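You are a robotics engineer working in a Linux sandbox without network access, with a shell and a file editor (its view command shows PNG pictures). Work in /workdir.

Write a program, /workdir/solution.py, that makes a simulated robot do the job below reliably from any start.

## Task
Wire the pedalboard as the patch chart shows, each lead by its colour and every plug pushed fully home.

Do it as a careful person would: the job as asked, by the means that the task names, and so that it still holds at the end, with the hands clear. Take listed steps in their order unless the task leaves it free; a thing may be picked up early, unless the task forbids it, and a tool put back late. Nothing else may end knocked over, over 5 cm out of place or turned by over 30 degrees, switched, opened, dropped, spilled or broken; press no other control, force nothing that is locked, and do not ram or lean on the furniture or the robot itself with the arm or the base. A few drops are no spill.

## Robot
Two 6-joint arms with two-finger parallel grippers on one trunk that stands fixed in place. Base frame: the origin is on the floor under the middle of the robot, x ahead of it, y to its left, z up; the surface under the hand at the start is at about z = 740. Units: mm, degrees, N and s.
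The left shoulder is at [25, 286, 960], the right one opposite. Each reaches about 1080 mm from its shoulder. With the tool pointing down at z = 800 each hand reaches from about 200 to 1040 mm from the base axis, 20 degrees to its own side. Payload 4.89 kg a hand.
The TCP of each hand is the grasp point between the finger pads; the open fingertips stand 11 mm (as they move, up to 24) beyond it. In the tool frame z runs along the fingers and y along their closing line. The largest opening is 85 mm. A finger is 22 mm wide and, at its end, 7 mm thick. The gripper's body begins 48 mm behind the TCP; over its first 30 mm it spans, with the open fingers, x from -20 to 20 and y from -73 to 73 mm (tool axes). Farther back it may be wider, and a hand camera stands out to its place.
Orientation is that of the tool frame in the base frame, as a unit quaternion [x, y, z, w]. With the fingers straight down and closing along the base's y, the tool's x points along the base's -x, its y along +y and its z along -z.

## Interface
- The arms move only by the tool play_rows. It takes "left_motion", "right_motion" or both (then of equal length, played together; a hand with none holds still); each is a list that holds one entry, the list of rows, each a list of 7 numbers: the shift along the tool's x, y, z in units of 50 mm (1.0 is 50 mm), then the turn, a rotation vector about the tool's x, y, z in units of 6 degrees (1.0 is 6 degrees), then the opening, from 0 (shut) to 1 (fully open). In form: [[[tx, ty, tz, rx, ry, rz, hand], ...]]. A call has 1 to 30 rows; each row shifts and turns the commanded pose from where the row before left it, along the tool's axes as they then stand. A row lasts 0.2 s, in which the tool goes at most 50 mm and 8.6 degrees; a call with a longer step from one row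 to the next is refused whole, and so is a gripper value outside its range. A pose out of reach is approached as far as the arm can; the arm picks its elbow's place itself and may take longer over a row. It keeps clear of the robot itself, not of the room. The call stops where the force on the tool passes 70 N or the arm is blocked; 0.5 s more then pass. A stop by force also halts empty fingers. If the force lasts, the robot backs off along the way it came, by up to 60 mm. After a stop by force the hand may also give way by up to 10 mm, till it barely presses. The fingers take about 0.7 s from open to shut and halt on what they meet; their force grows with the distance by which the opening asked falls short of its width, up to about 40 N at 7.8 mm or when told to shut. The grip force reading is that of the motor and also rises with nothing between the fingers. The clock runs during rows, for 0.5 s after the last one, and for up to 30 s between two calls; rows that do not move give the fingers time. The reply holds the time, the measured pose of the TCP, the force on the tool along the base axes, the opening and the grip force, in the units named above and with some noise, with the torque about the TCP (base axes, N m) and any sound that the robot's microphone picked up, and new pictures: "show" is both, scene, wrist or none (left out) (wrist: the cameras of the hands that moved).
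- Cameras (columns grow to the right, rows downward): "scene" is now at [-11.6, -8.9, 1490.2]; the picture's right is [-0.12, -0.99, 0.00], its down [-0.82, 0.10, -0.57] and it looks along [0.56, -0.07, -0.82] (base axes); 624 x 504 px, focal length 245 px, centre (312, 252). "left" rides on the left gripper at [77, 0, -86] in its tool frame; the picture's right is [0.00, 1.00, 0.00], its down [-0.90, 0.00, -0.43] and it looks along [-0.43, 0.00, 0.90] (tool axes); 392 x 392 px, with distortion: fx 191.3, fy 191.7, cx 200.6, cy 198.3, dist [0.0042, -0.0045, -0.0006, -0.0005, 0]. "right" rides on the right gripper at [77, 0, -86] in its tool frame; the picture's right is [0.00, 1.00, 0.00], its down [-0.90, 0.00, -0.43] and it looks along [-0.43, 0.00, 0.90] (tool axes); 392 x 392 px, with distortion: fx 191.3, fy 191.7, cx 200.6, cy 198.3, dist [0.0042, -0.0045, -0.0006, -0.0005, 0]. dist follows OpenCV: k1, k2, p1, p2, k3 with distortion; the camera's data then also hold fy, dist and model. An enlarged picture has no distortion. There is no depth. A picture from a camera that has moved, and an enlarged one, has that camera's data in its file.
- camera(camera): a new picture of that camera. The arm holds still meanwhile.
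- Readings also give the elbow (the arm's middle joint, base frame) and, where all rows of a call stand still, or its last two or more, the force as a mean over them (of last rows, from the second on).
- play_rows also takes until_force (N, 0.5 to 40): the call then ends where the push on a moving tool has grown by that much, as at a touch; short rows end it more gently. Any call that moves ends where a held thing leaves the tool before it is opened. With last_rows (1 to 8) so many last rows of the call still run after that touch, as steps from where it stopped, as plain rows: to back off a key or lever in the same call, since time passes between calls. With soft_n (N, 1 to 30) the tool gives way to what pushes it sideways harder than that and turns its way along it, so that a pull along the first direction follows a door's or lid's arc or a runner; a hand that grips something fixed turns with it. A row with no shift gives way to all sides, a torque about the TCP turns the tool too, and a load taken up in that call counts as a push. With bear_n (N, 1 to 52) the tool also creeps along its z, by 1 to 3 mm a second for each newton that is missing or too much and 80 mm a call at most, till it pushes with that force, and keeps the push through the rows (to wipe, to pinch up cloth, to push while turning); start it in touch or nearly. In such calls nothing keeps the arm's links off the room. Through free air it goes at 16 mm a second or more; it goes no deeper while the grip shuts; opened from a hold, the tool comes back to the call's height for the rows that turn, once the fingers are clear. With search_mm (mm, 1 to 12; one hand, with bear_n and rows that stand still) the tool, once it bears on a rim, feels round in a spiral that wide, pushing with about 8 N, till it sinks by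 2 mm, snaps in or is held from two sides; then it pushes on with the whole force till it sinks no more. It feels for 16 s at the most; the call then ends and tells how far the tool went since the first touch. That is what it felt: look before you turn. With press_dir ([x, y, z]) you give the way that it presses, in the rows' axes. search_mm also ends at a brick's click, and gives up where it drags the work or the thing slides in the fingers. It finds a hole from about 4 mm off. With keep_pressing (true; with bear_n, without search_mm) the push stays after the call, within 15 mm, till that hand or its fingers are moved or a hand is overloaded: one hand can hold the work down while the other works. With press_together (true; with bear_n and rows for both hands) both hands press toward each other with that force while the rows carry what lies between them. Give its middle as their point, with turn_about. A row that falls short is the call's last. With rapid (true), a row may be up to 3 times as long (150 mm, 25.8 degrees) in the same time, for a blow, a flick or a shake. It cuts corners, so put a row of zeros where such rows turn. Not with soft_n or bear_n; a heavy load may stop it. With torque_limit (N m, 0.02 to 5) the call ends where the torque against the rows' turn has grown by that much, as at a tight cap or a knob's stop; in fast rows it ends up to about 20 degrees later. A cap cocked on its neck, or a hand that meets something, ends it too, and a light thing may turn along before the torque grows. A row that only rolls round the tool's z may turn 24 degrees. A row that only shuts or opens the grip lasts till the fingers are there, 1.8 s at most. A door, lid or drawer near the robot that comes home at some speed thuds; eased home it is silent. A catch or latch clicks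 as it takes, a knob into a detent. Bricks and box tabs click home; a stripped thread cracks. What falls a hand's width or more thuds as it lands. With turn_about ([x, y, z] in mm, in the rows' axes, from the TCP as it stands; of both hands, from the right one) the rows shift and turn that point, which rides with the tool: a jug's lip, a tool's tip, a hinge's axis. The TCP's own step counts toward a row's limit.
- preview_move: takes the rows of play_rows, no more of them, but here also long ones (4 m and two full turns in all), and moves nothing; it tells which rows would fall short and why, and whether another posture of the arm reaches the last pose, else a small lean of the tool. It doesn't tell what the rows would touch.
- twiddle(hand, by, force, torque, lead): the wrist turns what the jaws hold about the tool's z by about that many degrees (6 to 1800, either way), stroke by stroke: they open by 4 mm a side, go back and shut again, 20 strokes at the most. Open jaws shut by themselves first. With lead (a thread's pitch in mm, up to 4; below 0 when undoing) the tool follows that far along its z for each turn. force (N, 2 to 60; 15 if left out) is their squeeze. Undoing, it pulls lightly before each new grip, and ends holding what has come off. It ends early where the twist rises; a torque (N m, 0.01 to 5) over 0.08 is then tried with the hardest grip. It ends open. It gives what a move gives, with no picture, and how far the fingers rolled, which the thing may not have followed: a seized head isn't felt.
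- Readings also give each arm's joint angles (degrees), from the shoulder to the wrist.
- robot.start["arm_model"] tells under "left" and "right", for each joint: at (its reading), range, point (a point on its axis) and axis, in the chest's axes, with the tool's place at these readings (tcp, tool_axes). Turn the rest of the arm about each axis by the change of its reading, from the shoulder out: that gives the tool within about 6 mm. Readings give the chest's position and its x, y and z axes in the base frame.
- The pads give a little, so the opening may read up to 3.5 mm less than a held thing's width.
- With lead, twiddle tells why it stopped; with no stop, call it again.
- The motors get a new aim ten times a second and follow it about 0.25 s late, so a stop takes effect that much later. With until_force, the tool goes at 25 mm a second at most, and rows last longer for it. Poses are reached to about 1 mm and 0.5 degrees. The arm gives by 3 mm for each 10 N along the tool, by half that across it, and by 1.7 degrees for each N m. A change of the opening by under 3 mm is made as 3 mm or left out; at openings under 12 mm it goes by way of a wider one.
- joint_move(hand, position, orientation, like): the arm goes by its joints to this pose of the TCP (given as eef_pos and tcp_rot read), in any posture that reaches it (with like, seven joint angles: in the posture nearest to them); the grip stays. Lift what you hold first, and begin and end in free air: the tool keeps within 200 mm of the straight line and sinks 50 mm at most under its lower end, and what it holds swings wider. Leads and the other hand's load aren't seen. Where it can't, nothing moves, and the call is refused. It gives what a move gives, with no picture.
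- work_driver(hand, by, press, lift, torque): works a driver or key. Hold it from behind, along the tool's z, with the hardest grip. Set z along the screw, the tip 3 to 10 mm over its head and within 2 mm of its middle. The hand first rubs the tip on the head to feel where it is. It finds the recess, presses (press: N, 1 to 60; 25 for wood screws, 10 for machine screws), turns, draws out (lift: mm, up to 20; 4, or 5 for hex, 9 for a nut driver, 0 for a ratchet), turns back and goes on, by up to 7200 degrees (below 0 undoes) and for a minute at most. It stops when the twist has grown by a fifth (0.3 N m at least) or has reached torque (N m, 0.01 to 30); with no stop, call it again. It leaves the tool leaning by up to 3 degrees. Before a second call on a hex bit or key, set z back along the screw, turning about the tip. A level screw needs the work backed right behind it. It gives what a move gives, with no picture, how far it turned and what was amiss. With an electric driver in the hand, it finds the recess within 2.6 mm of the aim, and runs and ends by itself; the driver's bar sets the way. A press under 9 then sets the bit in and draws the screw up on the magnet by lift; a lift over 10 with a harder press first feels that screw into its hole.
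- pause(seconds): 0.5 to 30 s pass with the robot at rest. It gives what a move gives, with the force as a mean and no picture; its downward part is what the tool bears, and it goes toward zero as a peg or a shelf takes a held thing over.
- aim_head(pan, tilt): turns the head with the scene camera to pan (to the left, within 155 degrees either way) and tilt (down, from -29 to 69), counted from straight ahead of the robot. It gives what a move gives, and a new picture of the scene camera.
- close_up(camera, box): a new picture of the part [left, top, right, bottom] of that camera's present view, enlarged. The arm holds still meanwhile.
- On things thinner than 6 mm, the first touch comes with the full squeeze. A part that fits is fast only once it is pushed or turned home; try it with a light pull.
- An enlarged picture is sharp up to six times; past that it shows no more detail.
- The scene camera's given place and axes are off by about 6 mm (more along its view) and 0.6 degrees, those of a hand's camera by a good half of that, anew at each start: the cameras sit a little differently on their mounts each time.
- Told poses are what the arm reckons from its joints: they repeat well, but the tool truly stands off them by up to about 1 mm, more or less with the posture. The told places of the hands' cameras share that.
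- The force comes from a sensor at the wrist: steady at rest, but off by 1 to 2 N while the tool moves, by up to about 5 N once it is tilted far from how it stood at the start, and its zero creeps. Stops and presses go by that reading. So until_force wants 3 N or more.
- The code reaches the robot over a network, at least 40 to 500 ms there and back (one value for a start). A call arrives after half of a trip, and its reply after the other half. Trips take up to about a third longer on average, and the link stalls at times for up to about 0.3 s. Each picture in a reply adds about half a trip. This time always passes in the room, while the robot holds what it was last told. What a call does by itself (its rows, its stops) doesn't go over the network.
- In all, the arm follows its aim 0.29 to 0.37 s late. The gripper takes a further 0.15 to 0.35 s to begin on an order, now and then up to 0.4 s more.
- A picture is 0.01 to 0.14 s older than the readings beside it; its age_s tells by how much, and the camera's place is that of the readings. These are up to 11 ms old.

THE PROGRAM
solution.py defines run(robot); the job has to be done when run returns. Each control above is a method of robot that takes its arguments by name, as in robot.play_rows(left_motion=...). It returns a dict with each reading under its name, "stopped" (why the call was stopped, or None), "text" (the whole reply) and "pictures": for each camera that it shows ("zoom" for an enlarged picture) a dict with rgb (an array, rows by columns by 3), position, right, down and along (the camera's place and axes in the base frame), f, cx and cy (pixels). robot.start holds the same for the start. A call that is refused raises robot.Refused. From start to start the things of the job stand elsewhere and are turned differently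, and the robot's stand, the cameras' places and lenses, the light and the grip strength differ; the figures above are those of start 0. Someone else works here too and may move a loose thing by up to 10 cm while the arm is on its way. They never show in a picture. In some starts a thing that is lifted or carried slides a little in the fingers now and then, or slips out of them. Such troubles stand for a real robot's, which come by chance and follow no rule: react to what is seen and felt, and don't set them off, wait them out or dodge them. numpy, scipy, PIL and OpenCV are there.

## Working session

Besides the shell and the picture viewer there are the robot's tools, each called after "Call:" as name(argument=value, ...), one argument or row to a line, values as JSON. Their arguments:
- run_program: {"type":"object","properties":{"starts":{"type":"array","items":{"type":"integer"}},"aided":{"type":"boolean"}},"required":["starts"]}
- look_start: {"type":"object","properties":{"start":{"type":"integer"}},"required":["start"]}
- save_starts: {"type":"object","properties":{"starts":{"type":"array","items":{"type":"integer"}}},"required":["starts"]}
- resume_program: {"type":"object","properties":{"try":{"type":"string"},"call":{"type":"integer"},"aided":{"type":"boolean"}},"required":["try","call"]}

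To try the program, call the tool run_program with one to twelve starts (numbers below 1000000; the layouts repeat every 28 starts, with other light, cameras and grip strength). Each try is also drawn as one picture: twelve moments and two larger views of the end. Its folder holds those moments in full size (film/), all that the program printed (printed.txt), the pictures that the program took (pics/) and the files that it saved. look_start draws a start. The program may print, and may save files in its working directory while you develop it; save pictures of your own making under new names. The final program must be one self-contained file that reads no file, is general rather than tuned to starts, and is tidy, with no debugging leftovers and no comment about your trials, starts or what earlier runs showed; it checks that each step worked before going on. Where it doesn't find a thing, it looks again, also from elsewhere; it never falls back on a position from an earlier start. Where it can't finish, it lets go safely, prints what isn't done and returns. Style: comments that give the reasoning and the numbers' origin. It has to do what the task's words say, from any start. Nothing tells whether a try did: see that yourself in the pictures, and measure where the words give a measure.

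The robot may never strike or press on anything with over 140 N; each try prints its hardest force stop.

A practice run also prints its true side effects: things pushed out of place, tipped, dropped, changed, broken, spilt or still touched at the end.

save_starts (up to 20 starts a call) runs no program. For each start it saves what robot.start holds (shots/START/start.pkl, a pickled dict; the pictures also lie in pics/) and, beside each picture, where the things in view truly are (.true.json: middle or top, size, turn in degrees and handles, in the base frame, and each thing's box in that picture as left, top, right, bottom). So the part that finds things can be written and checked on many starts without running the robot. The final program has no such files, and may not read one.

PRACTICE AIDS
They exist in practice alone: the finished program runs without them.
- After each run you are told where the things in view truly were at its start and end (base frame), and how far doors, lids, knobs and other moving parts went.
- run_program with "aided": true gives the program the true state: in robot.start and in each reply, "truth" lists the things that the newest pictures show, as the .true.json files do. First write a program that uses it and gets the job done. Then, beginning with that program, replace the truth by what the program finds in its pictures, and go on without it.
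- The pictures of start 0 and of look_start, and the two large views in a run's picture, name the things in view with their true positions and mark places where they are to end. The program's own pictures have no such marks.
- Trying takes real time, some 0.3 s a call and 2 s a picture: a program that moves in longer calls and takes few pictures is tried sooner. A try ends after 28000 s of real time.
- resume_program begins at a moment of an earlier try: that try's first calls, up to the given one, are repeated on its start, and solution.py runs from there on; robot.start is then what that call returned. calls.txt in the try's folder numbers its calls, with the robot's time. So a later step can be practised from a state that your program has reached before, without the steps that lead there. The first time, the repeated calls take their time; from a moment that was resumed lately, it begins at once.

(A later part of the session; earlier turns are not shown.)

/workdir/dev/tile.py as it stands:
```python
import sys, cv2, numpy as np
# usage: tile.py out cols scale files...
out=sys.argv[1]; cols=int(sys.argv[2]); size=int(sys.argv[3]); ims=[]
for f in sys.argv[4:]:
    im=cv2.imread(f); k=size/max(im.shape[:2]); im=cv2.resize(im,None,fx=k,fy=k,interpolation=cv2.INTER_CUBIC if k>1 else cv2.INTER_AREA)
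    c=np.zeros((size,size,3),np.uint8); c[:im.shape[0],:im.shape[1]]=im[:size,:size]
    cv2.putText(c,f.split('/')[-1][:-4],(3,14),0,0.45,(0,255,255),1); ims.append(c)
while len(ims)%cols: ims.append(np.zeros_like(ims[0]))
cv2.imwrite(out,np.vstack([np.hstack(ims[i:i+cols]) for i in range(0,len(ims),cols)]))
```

Call:
run_program(
  starts=[0],
  aided=true,
)

```text
start 0: the program ran to its end; ended at 245 s after 138 calls; force stops 5, the hardest at 76 N; side effects: pb board was pushed out of place; picture: runs/007_start0/film.png
truly, at the start (base frame, mm): red patch lead middle [476.0, -45.0, 745.0]; red patch plug middle [574.0, 25.0, 747.0], turned -61.0 degrees; red patch plug middle [594.0, -15.0, 747.0], turned -66.0 degrees; yellow patch lead middle [712.0, -229.0, 745.0]; yellow patch plug middle [718.0, -108.0, 747.0], turned -12.0 degrees; yellow patch plug middle [764.0, -120.0, 747.0], turned -16.0 degrees; blue patch lead middle [475.0, -1.0, 743.0]; blue patch plug middle [508.0, 116.0, 747.0], turned -27.0 degrees; blue patch plug middle [551.0, 94.0, 747.0], turned -27.0 degrees; white patch lead middle [756.0, -285.0, 744.0]; white patch plug middle [830.0, -191.0, 747.0], turned -51.0 degrees; white patch plug middle [864.0, -226.0, 747.0], turned -50.0 degrees; orange patch lead middle [589.0, -105.0, 743.0]; orange patch plug middle [669.0, -14.0, 747.0], turned -53.0 degrees; orange patch plug middle [698.0, -53.0, 747.0], turned -53.0 degrees; pedalboard middle [788.0, 84.0, 780.0], turned -46.0 degrees
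truly, at the end (base frame, mm): red patch lead middle [409.0, 60.0, 759.0]; red patch plug middle [374.0, 196.0, 773.0], turned -26.0 degrees; red patch plug middle [545.0, 112.0, 783.0], turned -26.0 degrees; yellow patch lead middle [634.0, -10.0, 764.0]; yellow patch plug middle [680.0, 91.0, 747.0], turned -40.0 degrees; yellow patch plug middle [630.0, 70.0, 788.0], turned -26.0 degrees; blue patch lead middle [307.0, 23.0, 675.0]; blue patch plug middle [303.0, 13.0, 492.0], turned 55.0 degrees; blue patch plug middle [361.0, 142.0, 721.0], turned 73.0 degrees; white patch lead middle [602.0, -28.0, 746.0]; white patch plug middle [740.0, -57.0, 747.0], turned -85.0 degrees; white patch plug middle [565.0, -158.0, 747.0], turned -178.0 degrees; orange patch lead middle [395.0, 147.0, 816.0]; orange patch plug middle [323.0, 221.0, 770.0], turned -26.0 degrees; orange patch plug middle [408.0, 179.0, 775.0], turned -26.0 degrees; pedalboard middle [510.0, 213.0, 774.0], turned -26.0 degrees
st at 76 N']
right err [-9.1  1.  12.2] [ 0.51 -0.04  1.03] F [-29.1, -5.1, 19.2] t 211.1 M [0.31, -0.15, 0.5] gap 2.0 39.5 ['stops so far: 5, the hardest at 76 N']
right err [-13.1  -0.6  11.4] [0.47 0.07 1.65] F [-41.4, -13.5, 19.5] t 213.5 M [0.39, -0.27, 0.78] gap 2.0 39.9 ['stops so far: 5, the hardest at 76 N']
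right err [-11.3   1.9   5.7] [0.83 0.09 1.9 ] F [-33.0, -3.3, 16.1] t 215.8 M [0.43, 0.06, 0.96] gap 31.6 12.8 ['stops so far: 5, the hardest at 76 N']
right err [-16.9   3.9 -15.2] [-1.45  0.53  2.05] F [-40.3, 9.8, -22.8] t 217.1 M [-0.65, -0.42, 0.93] gap 32.8 16.5 ['stops so far: 5, the hardest at 76 N']
right err [-1.  -0.2 -1. ] [ 0.06  0.15 -0.31] F [0.1, 0.8, 0.6] t 219.3 M [-0.11, 0.03, 0.02] gap 85.2 0.1 ['stops so far: 5, the hardest at 76 N']
white [([626.0, -100.0, 747.0], 87), ([587.0, -100.0, 747.0], 90)]
right err [-0.8 -0.7 -0.2] [-0.14 -0.18 -0.06] F [-0.2, 0.6, 0.8] t 223.6 M [-0.07, -0.02, 0.01] gap 30.8 0.1 ['stops so far: 5, the hardest at 76 N']
right err [-0.5 -0.7  0.3] [-0.07 -0.09 -0.06] F [0.2, 0.5, 0.8] t 225.2 M [-0.07, 0.02, 0.02] gap 30.8 0.1 ['stops so far: 5, the hardest at 76 N']
right err [-0.6 -0.8  0.2] [-0.07 -0.09 -0.06] F [0.4, 0.5, 0.8] t 227.6 M [-0.08, 0.06, 0.02] gap 13.6 39.7 ['stops so far: 5, the hardest at 76 N']
right err [-0.3 -0.8  0.1] [-0.07 -0.09 -0.06] F [0.2, 0.1, -0.2] t 229.7 M [-0.02, 0.03, 0.01] gap 13.6 40.0 ['stops so far: 5, the hardest at 76 N']
right err [-0.8 -0.4  0.1] [-0.17 -0.19 -0.21] F [0.0, 0.1, 0.2] t 233.7 M [0.01, -0.02, 0.01] gap 13.6 39.7 ['stops so far: 5, the hardest at 76 N']
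right err [-0.3 -1.2  0.2] [-0.21 -0.09 -0.21] F [-0.3, 0.4, 0.5] t 235.7 M [-0.07, -0.04, 0.03] gap 13.6 39.4 ['stops so far: 5, the hardest at 76 N']
right err [-0.4 -1.3  0.2] [-0.21 -0.09 -0.21] F [0.0, 0.1, 0.4] t 237.6 M [-0.03, -0.01, 0.02] gap 13.6 39.8 ['stops so far: 5, the hardest at 76 N']
right err [-0.4 -1.3  0.2] [-0.21 -0.09 -0.21] F [-0.2, 0.3, 0.0] t 240.0 M [-0.05, -0.01, 0.0] gap 13.6 40.3 ['stops so far: 5, the hardest at 76 N']
right err [ 0.1 -1.1  0. ] [-0.21 -0.09 -0.21] F [-0.4, 0.4, 0.1] t 242.0 M [-0.06, -0.06, 0.01] gap 28.4 0.0 ['stops so far: 5, the hardest at 76 N']
right err [-0.5 -1.6 -0.2] [-0.17 -0.19 -0.21] F [0.1, 0.6, 0.3] t 243.2 M [-0.07, 0.02, 0.02] gap 28.4 0.0 ['stops so far: 5, the hardest at 76 N']
right err [-1.3 -0.6 -0.3] [ 0.11  0.04 -0.21] F [0.6, 0.5, 0.5] t 245.2 M [-0.06, 0.08, 0.01] gap 85.2 0.1 ['stops so far: 5, the hardest at 76 N']
```

```bash
cd /workdir; d=$(ls -d runs/* | tail -1); echo $d; cat $d/printed.txt | grep -e touch -e heard -e STOP -e '^[a-z]* \[' | cut -c1-200; python3 dev/tile.py dev/t.png 4 392 $(ls $d/pics/*right.png | tail -n +2); python3 dev/tile.py dev/t2.png 4 392 $d/pics/*zoom.png
```

```text
runs/007_start0
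STOP stopped in row 12 (right hand): the force on the tool changed by as much as was asked; the commanded pose now lies on the row's line, as far along as the tool got
touch [514.5 194.7 764.7]
yellow [([718.0, -108.0, 747.0], 90), ([764.0, -120.0, 747.0], 90)]
right err [-4.3 -3.7  0.3] [-0.3   0.74  0.05] F [-16.2, -11.6, 4.6] t 33.6 M [-0.07, 0.06, 0.05] gap 13.6 40.5 ['heard: snap']
yellow [([727.0, -44.0, 747.0], 90), ([852.0, -92.0, 784.0], 90)]
STOP stopped in row 3 (right hand): the held thing left the tool; the commanded pose is now the measured one
orange [([669.0, -14.0, 747.0], 90), ([699.0, -52.0, 747.0], 90)]
right err [-4.3 -3.5  0.7] [-0.11  0.57  0.16] F [-13.4, -12.3, 6.0] t 74.7 M [-0.01, 0.06, 0.06] gap 13.6 39.2 ['heard: snap']
orange [([616.0, 155.0, 784.0], 90), ([687.0, -47.0, 747.0], 90)]
right err [-3.  -2.5  0.4] [ 0.13  0.3  -0.21] F [-9.0, -6.3, 4.6] t 96.2 M [-0.06, 0.05, 0.07] gap 13.6 39.7 ['heard: snap']
red [([574.0, 25.0, 747.0], 90), ([594.0, -15.0, 747.0], 90)]
right err [-3.2 -2.8 -0.2] [-0.07  0.47 -0.1 ] F [-8.7, -4.2, 4.4] t 117.2 M [-0.04, -0.01, 0.08] gap 13.6 39.7 ['heard: snap']
red [([574.0, 37.0, 747.0], 90), ([788.0, -22.0, 784.0], 91)]
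right err [-4.2 -3.5  0. ] [-0.28  0.38  0.05] F [-8.7, -9.0, 4.9] t 139.4 M [-0.1, 0.02, 0.01] gap 13.6 39.8 ['heard: snap']
blue [([508.0, 116.0, 747.0], 90), ([551.0, 94.0, 747.0], 90)]
STOP stopped in row 5 (right hand): the force on the tool passed its limit at 70 N (the readings are from after the stop); the commanded pose is now the measured one
STOP stopped in row 11 (right hand): the force on the tool passed its limit at 74 N (the readings are from after the stop); the commanded pose is now the measured one
STOP stopped in row 9 (right hand): the force on the tool passed its limit at 76 N (the readings are from after the stop); the commanded pose is now the measured one
blue [([594.0, -145.0, 747.0], 85), ([809.0, -169.0, 814.0], 92)]
STOP stopped in row 4 (right hand): the force on the tool passed its limit at 71 N (the readings are from after the stop); the commanded pose is now the measured one
STOP stopped in row 4 (right hand): the force on the tool passed its limit at 70 N (the readings are from after the stop); the commanded pose is now the measured one
white [([968.0, -270.0, 747.0], 90), ([977.0, -286.0, 747.0], 90)]
white [([626.0, -100.0, 747.0], 87), ([587.0, -100.0, 747.0], 90)]
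```

View /workdir/dev/t.png

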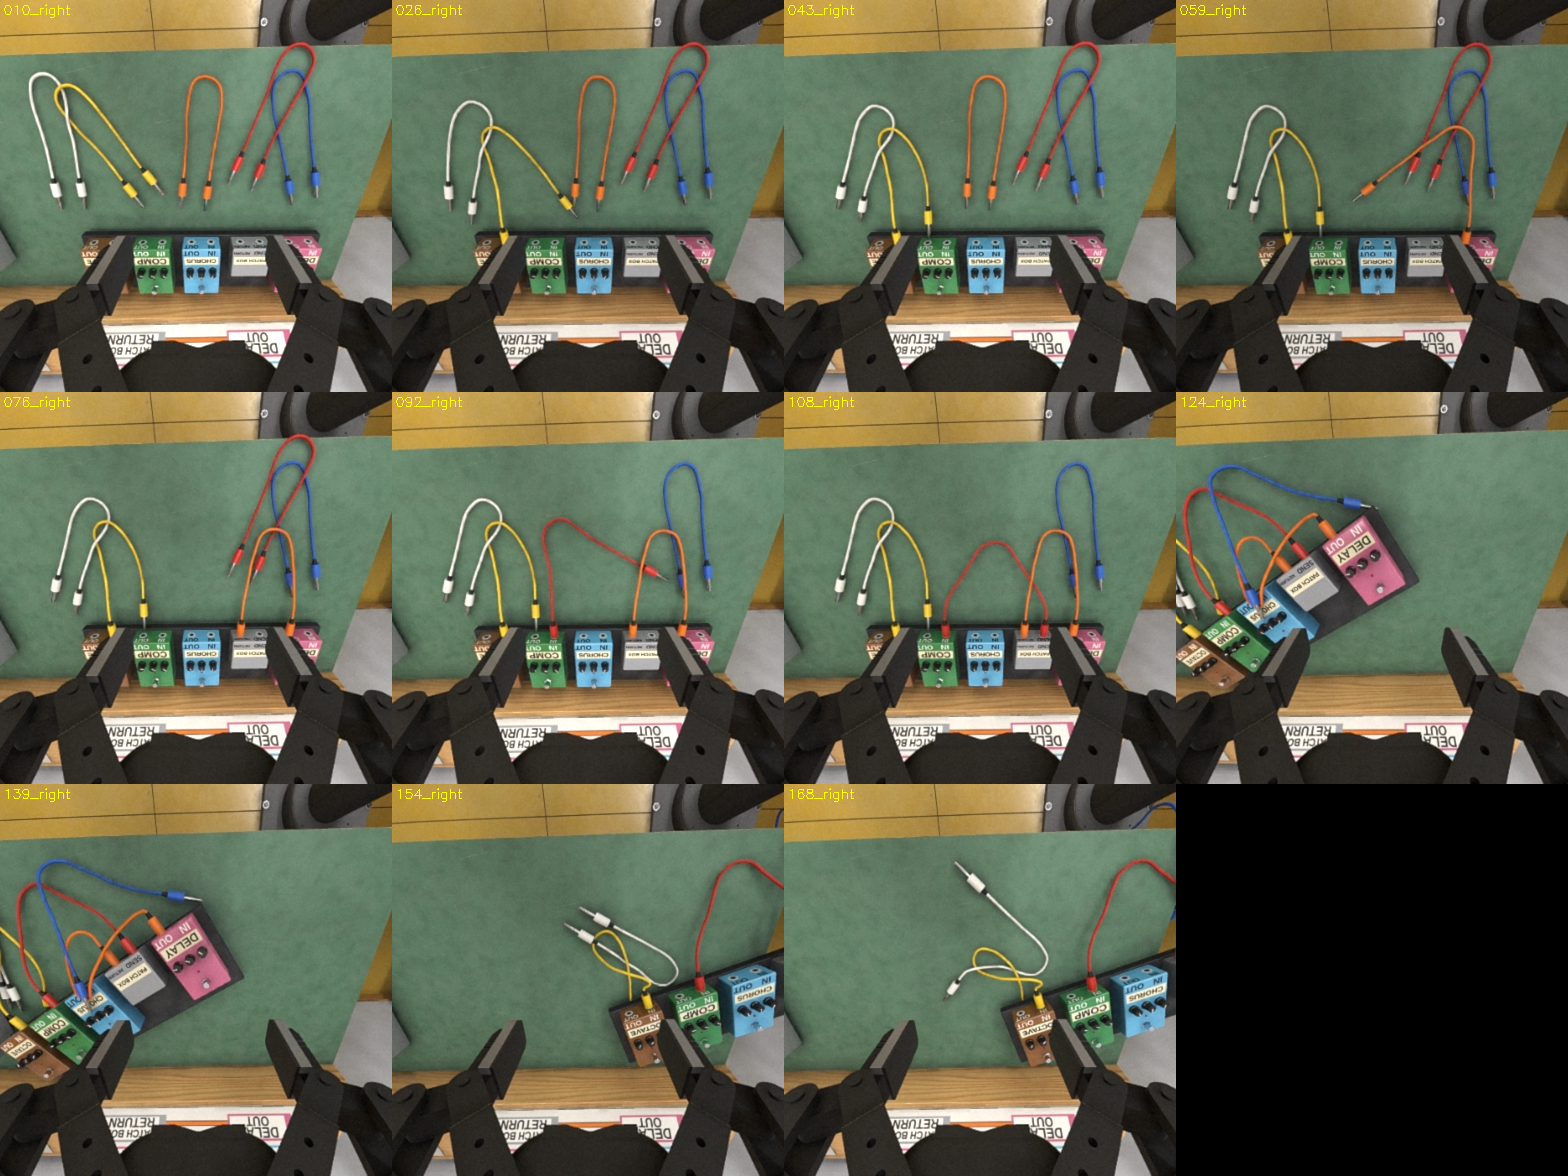

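```bash
cd /workdir; d=runs/007_start0; grep -n -A9 -e '^yellow \[(\[727' -e '^blue \[(\[508' $d/printed.txt | cut -c1-150; python3 dev/tile.py dev/t.png 4 392 $(ls $d/pics/*zoom.png | head -8)
```

```text
21:yellow [([727.0, -44.0, 747.0], 90), ([852.0, -92.0, 784.0], 90)]
22-right err [-0.4 -0.3 -0.3] [-0.14  0.18 -0.35] F [-0.2, -0.2, -0.2] t 40.6 M [0.02, -0.04, 0.02] gap 31.2 0.0 []
23-right err [ 0.7 -0.3  6.2] [-0.05  0.25 -0.35] F [-0.4, -1.8, 14.4] t 42.2 M [-0.04, 0.32, 0.04] gap 32.0 1.3 []
24-right err [ 0.5 -0.1  6.1] [ 0.07 -0.09 -0.19] F [-1.8, -0.9, 15.0] t 44.5 M [-0.11, 0.01, 0.0] gap 13.2 39.3 []
25-right err [-0.2  0.2 -0.9] [ 0.09  0.07 -0.19] F [0.0, -0.1, -0.4] t 46.5 M [0.02, 0.01, 0.0] gap 13.2 39.6 []
26-right err [-0.2  0.  -0.5] [-0.26  0.02 -0.06] F [-0.4, 0.3, 0.8] t 48.3 M [-0.03, -0.05, 0.0] gap 13.2 39.6 []
27-right err [ 0.   0.3 -0.9] [ 0.13  0.3  -0.06] F [-0.5, 0.2, 0.6] t 50.4 M [-0.01, -0.08, 0.01] gap 13.2 40.4 []
28-right err [-4.3 -4.2 -0.4] [-0.49  0.91  0.05] F [-14.2, -12.3, 4.2] t 52.2 M [-0.27, 0.33, 0.06] gap 13.2 40.2 []
29-STOP stopped in row 3 (right hand): the held thing left the tool; the commanded pose is now the measured one
30-right err [-14.2 -13.1  -0.4] [0.06 0.15 0.05] F [0.0, 0.0, 0.8] t 53.3 M [0.0, -0.02, 0.01] gap 0.0 29.9 ['stopped in row 3 (right hand): the held
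--
82:blue [([508.0, 116.0, 747.0], 90), ([551.0, 94.0, 747.0], 90)]
83-right err [-1.8 -0.7 -0.2] [-0.06  0.1   0.07] F [0.7, 0.1, 0.7] t 146.4 M [0.0, 0.1, 0.02] gap 30.4 0.1 []
84-right err [-2.  -1.1 -0.6] [0.04 0.16 0.07] F [0.0, 0.4, 0.6] t 148.0 M [-0.05, -0.01, 0.01] gap 30.4 0.0 []
85-right err [-2.  -1.2 -0.3] [0.1  0.06 0.07] F [-0.4, -0.1, 3.5] t 151.0 M [-0.06, -0.07, 0.01] gap 13.6 39.7 []
86-right err [-2.  -1.  -1.2] [0.04 0.16 0.07] F [0.1, 0.7, -0.7] t 153.0 M [-0.1, 0.02, 0.01] gap 13.6 39.9 []
87-right err [-6.7 -1.9 -4.5] [-0.17  1.04  0.31] F [-13.2, -0.1, -3.3] t 157.0 M [-0.15, 0.39, 0.18] gap 14.0 39.4 []
88-STOP stopped in row 5 (right hand): the force on the tool passed its limit at 70 N (the readings are from after the stop); the commanded pose is no
89-right err [-29.1 -19.8  33.6] [-0.31  2.59  0.92] F [-13.4, 0.1, 6.0] t 158.8 M [0.04, 0.33, 0.13] gap 13.6 39.8 ['stops so far: 1, the hardest at 
90-STOP stopped in row 11 (right hand): the force on the tool passed its limit at 74 N (the readings are from after the stop); the commanded pose is n
91-right err [-35.  -26.1  33.3] [-0.91  4.7   0.97] F [-15.0, -0.8, 6.8] t 161.7 M [0.02, 0.52, 0.16] gap 13.6 39.9 ['stops so far: 2, the hardest at
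```

View /workdir/dev/t.png

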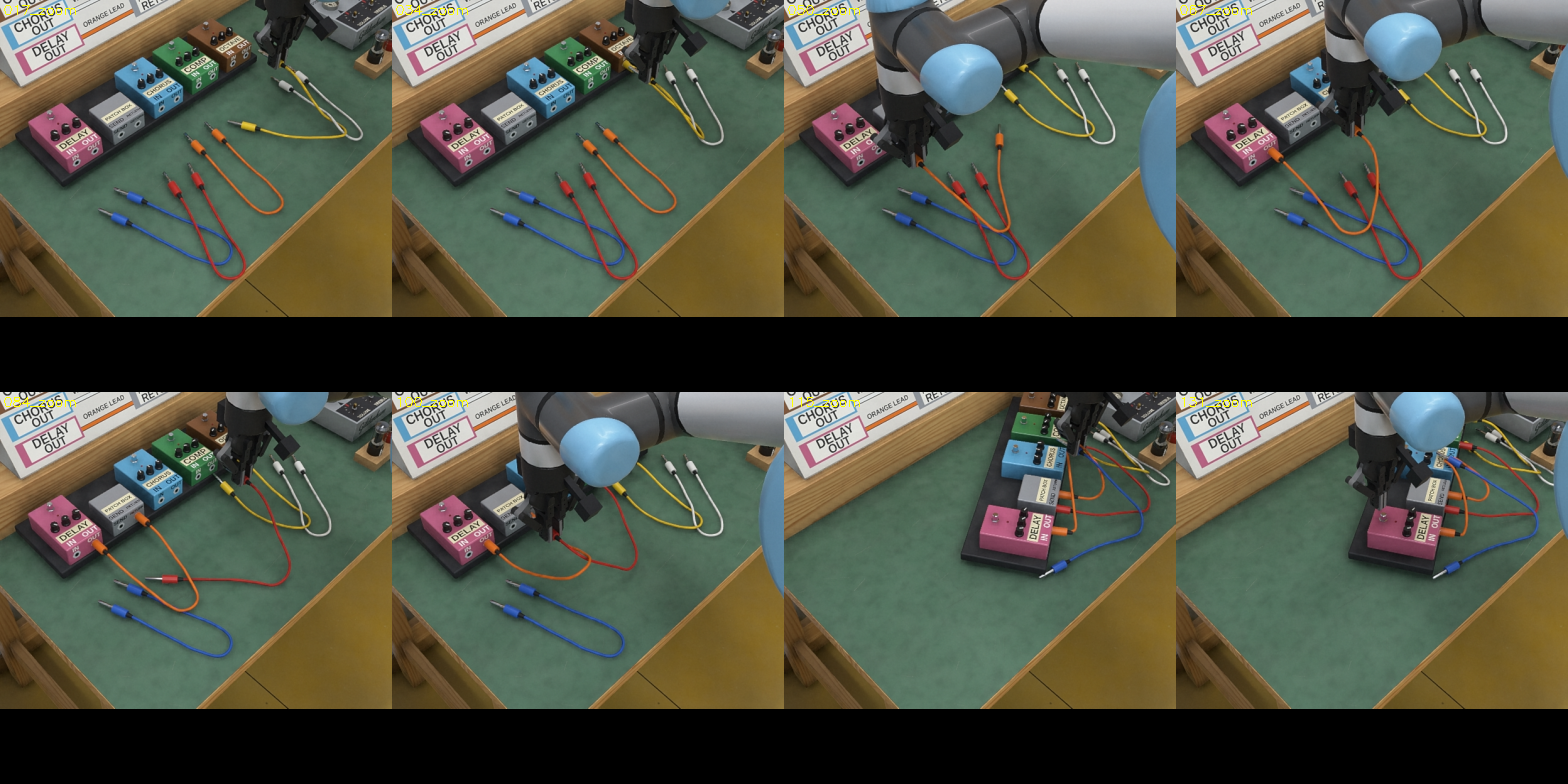

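```bash
cd /workdir; cat > dev/reach.py <<'E'
import pickle, json, numpy as np
from scipy.spatial.transform import Rotation as Rot
def Rof(psi,th):
    return Rot.from_euler('ZY',[psi,-th],degrees=True).as_matrix()@np.diag([-1.,1,-1])
def arm(side,p,R):
    s=1 if side=='left' else -1
    base=np.array([60,420.*s,960]); W=p-242*R[:,2]-base
    az=np.arctan2(W[1],W[0])+s*np.arcsin(135/np.hypot(*W[:2]))
    n=np.array([-np.sin(az),np.cos(az),0]); a5=np.cross(R[:,2],n); a5/=np.linalg.norm(a5)
    X=W-100*a5; X-=n*(X@n)
    roll=np.degrees(np.arctan2(a5@R[:,1],-a5@R[:,0]))
    return np.linalg.norm(X),roll,np.degrees(az)
if __name__=='__main__':
    print(arm('right',np.array([644.8,-55.3,839.4]),Rof(44,0)),'expect q1 20.6 roll -23.5', 2*np.sqrt(425*392)*np.cos(np.radians(88.1/2)))
    print(arm('left',np.array([644.7,-54.8,939.8]),Rof(44,0)),'28.9 72.9')
    print(arm('right',np.array([788,84,740.])-200*np.array([.719,.695,0])+[0,0,110],Rof(44,25)),'16.8 -24.9', np.sqrt(425**2+392**2+2*425*392*np.cos(np.radians(107.1))))
    for s in range(28):
        th={}
        for c in ('scene','left','right'):
            for t in json.load(open(f'shots/{s}/pics/000_{c}.true.json'))['things']: th[(t['name'],tuple(t['centre']))]=t
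        pl=[np.array(t['centre']) for t in th.values() if 'plug' in t['name']]
        line=f'{s} n={len(pl)} far pick R '+' '.join(f"{max(arm('right',p+[-8,-8,18],Rof(45,t))[0] for p in pl):.0f}" for t in (0,15,25))
        pb=[t for t in th.values() if t['name']=='pedalboard']
        if pb:
            c=np.array(pb[0]['centre']); a=np.radians(pb[0]['yaw']); u=np.array([np.cos(a),np.sin(a),0]); v=np.array([-np.sin(a),np.cos(a),0])
            for uu in (-209,209):
                for side in ('left','right'):
                    line+=f' | {uu} {side[0]} '+' '.join(f"{arm(side,c+uu*u-82*v+[0,0,3.6]-18*Rof(pb[0]['yaw']+90,t)[:,2],Rof(pb[0]['yaw']+90,t))[0]:.0f}" for t in (0,15,25))
        print(line, len(th))
E
python3 dev/reach.py
```

```text
(np.float64(588.5067983026121), np.float64(-23.34710196361688), np.float64(20.652898036383117)) expect q1 20.6 roll -23.5 586.7259202038522
(np.float64(678.2911967572945), np.float64(-72.75276276056996), np.float64(-28.75276276056997)) 28.9 72.9
(np.float64(486.3552234212857), np.float64(-25.086065933054066), np.float64(16.68216272844511)) 16.8 -24.9 486.1221694518739
0 n=10 far pick R 708 655 625 | -209 l 469 445 434 | -209 r 688 620 581 | 209 l 873 860 854 | 209 r 761 698 662 16
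1 n=10 far pick R 725 674 645 | -209 l 518 498 489 | -209 r 674 606 567 | 209 l 926 915 909 | 209 r 775 715 680 16
2 n=10 far pick R 707 650 617 16
3 n=10 far pick R 706 656 627 | -209 l 575 558 551 | -209 r 670 601 562 | 209 l 986 976 971 | 209 r 806 748 715 16
4 n=10 far pick R 741 687 657 | -209 l 521 496 483 | -209 r 725 657 618 | 209 l 922 907 899 | 209 r 813 752 716 16
5 n=10 far pick R 643 589 558 16
6 n=10 far pick R 722 669 639 16
7 n=10 far pick R 742 689 659 16
8 n=10 far pick R 815 760 728 | -209 l 502 463 443 | -209 r 836 770 731 | 209 l 877 853 841 | 209 r 881 818 780 16
9 n=10 far pick R 616 563 533 | -209 l 435 423 419 | -209 r 619 551 511 | 209 l 852 845 843 | 209 r 711 651 615 16
10 n=10 far pick R 800 745 713 | -209 l 515 481 463 | -209 r 785 718 679 | 209 l 900 880 870 | 209 r 845 782 746 16
11 n=10 far pick R 692 642 614 | -209 l 547 531 524 | -209 r 631 562 522 | 209 l 959 950 946 | 209 r 751 693 659 16
12 n=10 far pick R 746 685 651 | -209 l 526 498 484 | -209 r 736 668 629 | 209 l 922 906 898 | 209 r 816 754 718 16
13 n=10 far pick R 700 650 621 | -209 l 527 509 502 | -209 r 673 605 566 | 209 l 938 928 923 | 209 r 792 733 698 16
14 n=10 far pick R 697 642 610 | -209 l 489 470 462 | -209 r 675 607 568 | 209 l 899 888 884 | 209 r 774 714 679 16
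15 n=9 far pick R 890 838 808 16
16 n=10 far pick R 706 656 627 | -209 l 556 541 535 | -209 r 669 601 561 | 209 l 970 961 957 | 209 r 809 752 718 16
17 n=10 far pick R 701 650 620 | -209 l 496 480 474 | -209 r 666 597 558 | 209 l 909 900 897 | 209 r 783 724 690 16
18 n=10 far pick R 832 777 746 15
19 n=10 far pick R 745 691 661 16
20 n=10 far pick R 593 537 506 16
21 n=10 far pick R 660 609 579 | -209 l 511 499 495 | -209 r 620 551 511 | 209 l 927 920 918 | 209 r 744 686 652 16
22 n=10 far pick R 669 620 592 | -209 l 554 538 531 | -209 r 635 566 526 | 209 l 966 957 952 | 209 r 758 699 665 16
23 n=10 far pick R 666 614 584 16
24 n=10 far pick R 714 661 630 | -209 l 446 424 414 | -209 r 673 605 566 | 209 l 853 841 835 | 209 r 738 676 639 16
25 n=10 far pick R 783 731 701 15
26 n=10 far pick R 676 621 590 16
27 n=10 far pick R 750 696 666 16
```

```bash
cd /workdir; cat > dev/cols.py <<'E'
import pickle, json, numpy as np, cv2
from reach import *
rows=[]
for s in range(28):
    d=pickle.load(open(f'shots/{s}/start.pkl','rb')); p=d['pictures']['scene']
    th=json.load(open(f'shots/{s}/pics/000_scene.true.json'))['things']
    pl=np.array([t['centre'] for t in th if 'plug' in t['name']])
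    R=np.column_stack([p['right'],p['down'],p['along']])
    gx,gy=np.meshgrid(np.arange(1250,450,-3.),np.arange(550,-350,-3.),indexing='ij')
    Y=(np.dstack([gx,gy,gx*0+806])-p['position'])@R
    im=cv2.remap(p['rgb'],(p['cx']+p['f']*Y[...,0]/Y[...,2]).astype('f4'),(p['cy']+p['f']*Y[...,1]/Y[...,2]).astype('f4'),cv2.INTER_LINEAR)
    hsv=cv2.cvtColor(im.astype('f4')/255,cv2.COLOR_RGB2HSV)
    out=f'{s}'
    C=[]
    for name,m in (('pink',(abs(hsv[...,0]-332)<16)&(hsv[...,1]>0.3)),('blue',(abs(hsv[...,0]-202)<12)&(hsv[...,1]>0.35))):
        m=cv2.morphologyEx((m&(hsv[...,2]>0.15)).astype('u1'),cv2.MORPH_CLOSE,np.ones((9,9)))
        n,lab,st,cen=cv2.connectedComponentsWithStats(m)
        L=[(np.array([1250-3*cen[i][1],550-3*cen[i][0]]),st[i,4]*9,np.median(hsv[lab==i],0)) for i in range(1,n) if st[i,4]>200]
        C.append(L)
    best=[(a,b) for a in C[0] for b in C[1] if abs(np.linalg.norm(a[0]-b[0])-190)<25]
    for a,b in best:
        yaw=np.degrees(np.arctan2(*(b[0]-a[0])[::-1])); A=np.radians(-45); u=np.array([np.cos(A),np.sin(A),0]); v=np.array([-np.sin(A),np.cos(A),0]); c=np.r_[b[0],783.6]+27*v
        out+=f' pink {a[1]} {a[2].round(2)} blue {b[1]} {b[2].round(2)} c {c[:2].round()} yaw {yaw:.0f} '+' '.join(f"{arm('right',c+209*u-82*v-18*Rof(45,t)[:,2],Rof(45,t))[0]:.0f}" for t in (0,15,25,35))
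    print(out,[t['centre'][:2] for t in th if t['name']=='pedalboard'])
E
cd dev; ln -sf ../shots shots; ln -sf ../runs runs; python3 cols.py; cd ..; grep -o '"name": "white patch plug", "centre": [^]]*]' shots/15/pics/*.true.json
```

```text
0 pink 11007 [339.43   0.42   0.51] blue 12951 [202.33   0.47   0.57] c [776.  92.] yaw -48 756 694 657 628 pink 11007 [339.43   0.42   0.51] blue 2628 [205.33   0.42   0.41] c [497.  90.] yaw -138 500 432 392 359 [[788.0, 84.0]]
1 pink 12177 [339.18   0.41   0.54] blue 12609 [201.89   0.45   0.47] c [808.  40.] yaw -47 770 710 675 646 [[819.0, 36.0]]
2 pink 11511 [338.26   0.4    0.58] blue 13986 [203.03   0.47   0.66] c [876.  66.] yaw -45 842 783 748 719 pink 11511 [338.26   0.4    0.58] blue 3825 [206.04   0.42   0.51] c [562.  87.] yaw -148 556 490 451 419 []
3 pink 10395 [343.9    0.43   0.51] blue 12708 [199.46   0.44   0.53] c [859.  -2.] yaw -45 809 751 717 689 pink 10395 [343.9    0.43   0.51] blue 3069 [202.33   0.42   0.41] c [552.  35.] yaw -150 525 460 421 389 [[858.0, -8.0]]
4 pink 10386 [342.99   0.46   0.44] blue 12249 [202.22   0.45   0.5 ] c [829. 100.] yaw -47 809 747 711 682 [[844.0, 82.0]]
5 pink 9747 [344.05   0.46   0.47] blue 11835 [200.83   0.45   0.51] c [770.  75.] yaw -47 745 683 647 618 []
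6 pink 10980 [341.79   0.44   0.39] blue 12015 [202.     0.48   0.41] c [782.  58.] yaw -45 751 690 654 625 pink 10980 [341.79   0.44   0.39] blue 2664 [206.     0.46   0.28] c [516.  44.] yaw -134 496 430 390 357 []
7 pink 11502 [334.12   0.39   0.39] blue 13482 [203.53   0.53   0.45] c [854.  66.] yaw -44 821 761 726 697 []
8 pink 12231 [336.86   0.39   0.5 ] blue 13185 [201.89   0.49   0.5 ] c [846. 210.] yaw -47 868 804 767 737 [[864.0, 213.0]]
9 pink 10053 [341.     0.44   0.4 ] blue 12699 [200.29   0.49   0.44] c [729.  69.] yaw -43 704 642 605 576 [[734.0, 55.0]]
10 pink 9036 [344.35   0.45   0.42] blue 12114 [199.23   0.45   0.46] c [843. 151.] yaw -48 841 778 742 712 [[859.0, 145.0]]
11 pink 11718 [339.04   0.41   0.57] blue 13905 [201.82   0.48   0.62] c [820. -16.] yaw -48 767 709 675 647 [[815.0, -28.0]]
12 pink 10881 [338.18   0.41   0.48] blue 13527 [201.97   0.49   0.53] c [838.  90.] yaw -48 814 753 717 688 pink 10881 [338.18   0.41   0.48] blue 4464 [206.67   0.47   0.39] c [534. 200.] yaw -171 593 525 485 452 [[850.0, 86.0]]
13 pink 12294 [337.24   0.4    0.4 ] blue 12825 [202.5    0.51   0.41] c [815.  54.] yaw -44 780 720 685 656 pink 12294 [337.24   0.4    0.4 ] blue 3663 [204.     0.46   0.31] c [522.  65.] yaw -144 510 444 404 372 [[828.0, 36.0]]
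14 pink 11808 [337.18   0.39   0.62] blue 13365 [201.29   0.49   0.64] c [803.  55.] yaw -46 769 709 673 644 pink 11808 [337.18   0.39   0.62] blue 1944 [206.6    0.47   0.5 ] c [494. 122.] yaw -159 514 446 405 372 [[801.0, 65.0]]
15 pink 11736 [336.     0.41   0.53] blue 13707 [203.33   0.5    0.6 ] c [801.  67.] yaw -48 771 710 674 645 []
16 pink 12483 [331.43   0.4    0.48] blue 14022 [204.71   0.53   0.52] c [849.  14.] yaw -44 802 744 710 681 pink 12483 [331.43   0.4    0.48] blue 3816 [206.87   0.48   0.39] c [527.  41.] yaw -151 505 439 400 367 [[848.0, 13.0]]
17 pink 12060 [336.75   0.4    0.59] blue 13410 [201.54   0.47   0.52] c [801.  70.] yaw -44 772 711 675 646 [[804.0, 59.0]]
18 pink 6093 [347.67   0.5    0.48] blue 11871 [199.05   0.41   0.45] c [848. 178.] yaw -47 856 793 757 727 []
19 pink 9666 [344.     0.45   0.4 ] blue 11925 [200.66   0.45   0.4 ] c [799. 130.] yaw -48 791 729 692 662 []
20 pink 12393 [341.67   0.42   0.57] blue 13212 [200.67   0.48   0.56] c [747.  54.] yaw -44 715 654 618 588 pink 12393 [341.67   0.42   0.57] blue 2016 [205.71   0.46   0.42] c [491.  52.] yaw -132 477 409 369 336 []
21 pink 9702 [344.65   0.46   0.44] blue 12303 [200.     0.46   0.48] c [786.  14.] yaw -45 741 682 647 618 [[789.0, 0.0]]
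22 pink 11871 [340.     0.38   0.6 ] blue 12645 [199.48   0.48   0.55] c [808. -25.] yaw -47 752 695 661 633 [[822.0, -30.0]]
23 pink 11970 [340.     0.43   0.41] blue 13365 [204.62   0.49   0.45] c [781.   5.] yaw -45 734 675 640 612 []
24 pink 10557 [342.     0.44   0.55] blue 12924 [201.02   0.47   0.58] c [769.  93.] yaw -46 750 687 651 621 [[764.0, 85.0]]
25 pink 12168 [338.82   0.4    0.55] blue 12834 [201.67   0.48   0.56] c [822.  97.] yaw -45 801 740 704 675 pink 12168 [338.82   0.4    0.55] blue 2835 [205.71   0.46   0.42] c [527. 136.] yaw -152 551 483 443 410 []
26 pink 11790 [335.08   0.43   0.43] blue 12672 [205.83   0.52   0.46] c [760.  86.] yaw -46 739 677 640 611 []
27 pink 10476 [342.45   0.43   0.56] blue 12537 [200.45   0.45   0.59] c [804. 115.] yaw -46 791 729 693 663 pink 10476 [342.45   0.43   0.56] blue 1917 [207.86   0.47   0.45] c [509. 130.] yaw -144 532 464 423 390 []
shots/15/pics/000_left.true.json:"name": "white patch plug", "centre": [1038.0, -177.0, 747.0]
shots/15/pics/000_right.true.json:"name": "white patch plug", "centre": [1038.0, -177.0, 747.0]
shots/15/pics/000_scene.true.json:"name": "white patch plug", "centre": [1038.0, -177.0, 747.0]
```

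```bash
cd /workdir/dev; cat > cols2.py <<'E'
import pickle, json, numpy as np, cv2, collections
S=collections.defaultdict(list)
for s in range(28):
    d=pickle.load(open(f'shots/{s}/start.pkl','rb'))
    for cam in ('left','right'):
        p=d['pictures'][cam]; th=json.load(open(f'shots/{s}/pics/000_{cam}.true.json'))['things']
        R=np.column_stack([p['right'],p['down'],p['along']])
        rgb=p['rgb'].astype('f4')/255; hsv=cv2.cvtColor(rgb,cv2.COLOR_RGB2HSV)
        m=(abs(hsv[...,0]-140)<30)&(hsv[...,1]>0.15)&(hsv[...,2]>0.2)
        if m.sum()<3000: continue
        mat=np.median(rgb[m],0); S['mat'].append(np.r_[np.median(hsv[m],0),mat,p['f']])
        for t in th:
            if 'plug' not in t['name'] or 'box' not in t: continue
            c=np.array(t['centre']); cs=np.array([x['corners'] for x in th if x['name']==t['name'].replace('plug','lead')] or [[c+33]])[0]
            e=min(cs,key=lambda q:abs(np.linalg.norm(q-c)-33)); dd=(c-e)/33
            for nm,k in ((t['name'].split()[0],-9),('pin',20),('boot',-28)):
                Y=(c+k*dd-p['position'])@R; x,y=p['cx']+p['f']*Y[0]/Y[2],p['cy']+p['f']*Y[1]/Y[2]
                if 10<x<380 and 10<y<225 and k==-9:
                    w=rgb[int(y)-3:int(y)+5,int(x)-3:int(x)+5].reshape(-1,3); dist=np.linalg.norm(w-mat,axis=1); col=np.median(w[dist>=np.percentile(dist,60)],0)
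                    h=cv2.cvtColor(col[None,None].astype('f4'),cv2.COLOR_RGB2HSV)[0,0]; h[0]=(h[0]+60)%360-60
                    n=col/mat*np.array([0.35,0.5,0.4]); h2=cv2.cvtColor(n[None,None].astype('f4'),cv2.COLOR_RGB2HSV)[0,0]; h2[0]=(h2[0]+60)%360-60
                    S[nm].append(np.r_[h,h2,n])
np.set_printoptions(suppress=True,linewidth=200)
for k,v in S.items(): print(k,len(v)); print(np.percentile(v,[0,5,50,95,100],axis=0).round(2))
E
python3 cols2.py
```

```text
mat 56
[[120.     0.21   0.29   0.21   0.29   0.24 191.3 ]
 [122.56   0.21   0.32   0.24   0.32   0.26 191.3 ]
 [139.02   0.24   0.42   0.32   0.42   0.35 191.3 ]
 [156.5    0.3    0.52   0.39   0.52   0.43 191.3 ]
 [158.     0.3    0.6    0.47   0.6    0.5  191.3 ]]
red 87
[[-1.18  0.55  0.44  2.12  0.55  0.62  0.62  0.2   0.17]
 [-0.24  0.57  0.51  3.09  0.58  0.68  0.68  0.23  0.19]
 [ 2.39  0.66  0.68  3.92  0.63  0.75  0.75  0.3   0.27]
 [ 4.24  0.75  0.83  5.08  0.74  0.82  0.82  0.35  0.32]
 [ 5.04  0.77  0.92  7.    0.75  0.89  0.89  0.38  0.35]]
yellow 51
[[44.88  0.53  0.55 52.15  0.54  0.62  0.62  0.61  0.21]
 [46.15  0.58  0.63 52.43  0.58  0.75  0.75  0.71  0.23]
 [49.07  0.7   0.83 54.86  0.69  0.92  0.92  0.86  0.28]
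 [54.38  0.76  0.96 57.58  0.76  1.    1.    0.92  0.37]
 [58.18  0.78  0.98 60.64  0.78  1.07  1.07  0.96  0.39]]
blue 62
[[218.89   0.56   0.45 216.1    0.55   0.71   0.21   0.39   0.71]
 [219.48   0.57   0.48 216.3    0.59   0.72   0.23   0.42   0.72]
 [221.21   0.62   0.69 218.06   0.64   0.78   0.29   0.47   0.78]
 [222.39   0.68   0.89 219.6    0.7    0.83   0.32   0.51   0.83]
 [223.35   0.71   0.95 220.06   0.72   0.85   0.37   0.54   0.85]]
orange 97
[[20.24  0.58  0.56 24.07  0.58  0.59  0.59  0.39  0.17]
 [21.54  0.59  0.61 24.94  0.6   0.79  0.79  0.48  0.19]
 [24.22  0.74  0.82 26.99  0.73  0.9   0.9   0.54  0.23]
 [26.27  0.8   0.96 29.37  0.8   0.98  0.98  0.6   0.34]
 [27.12  0.82  1.   32.49  0.82  1.03  1.03  0.64  0.35]]
white 12
[[ 40.8    0.02   0.33 114.35   0.06   0.35   0.26   0.35   0.28]
 [ 46.28   0.02   0.33 115.07   0.06   0.35   0.26   0.35   0.28]
 [110.57   0.05   0.78 133.52   0.08   0.98   0.91   0.98   0.93]
 [200.45   0.2    0.96 144.17   0.27   1.05   0.99   1.05   0.99]
 [201.     0.21   0.96 144.91   0.27   1.07   1.     1.07   1.  ]]
```

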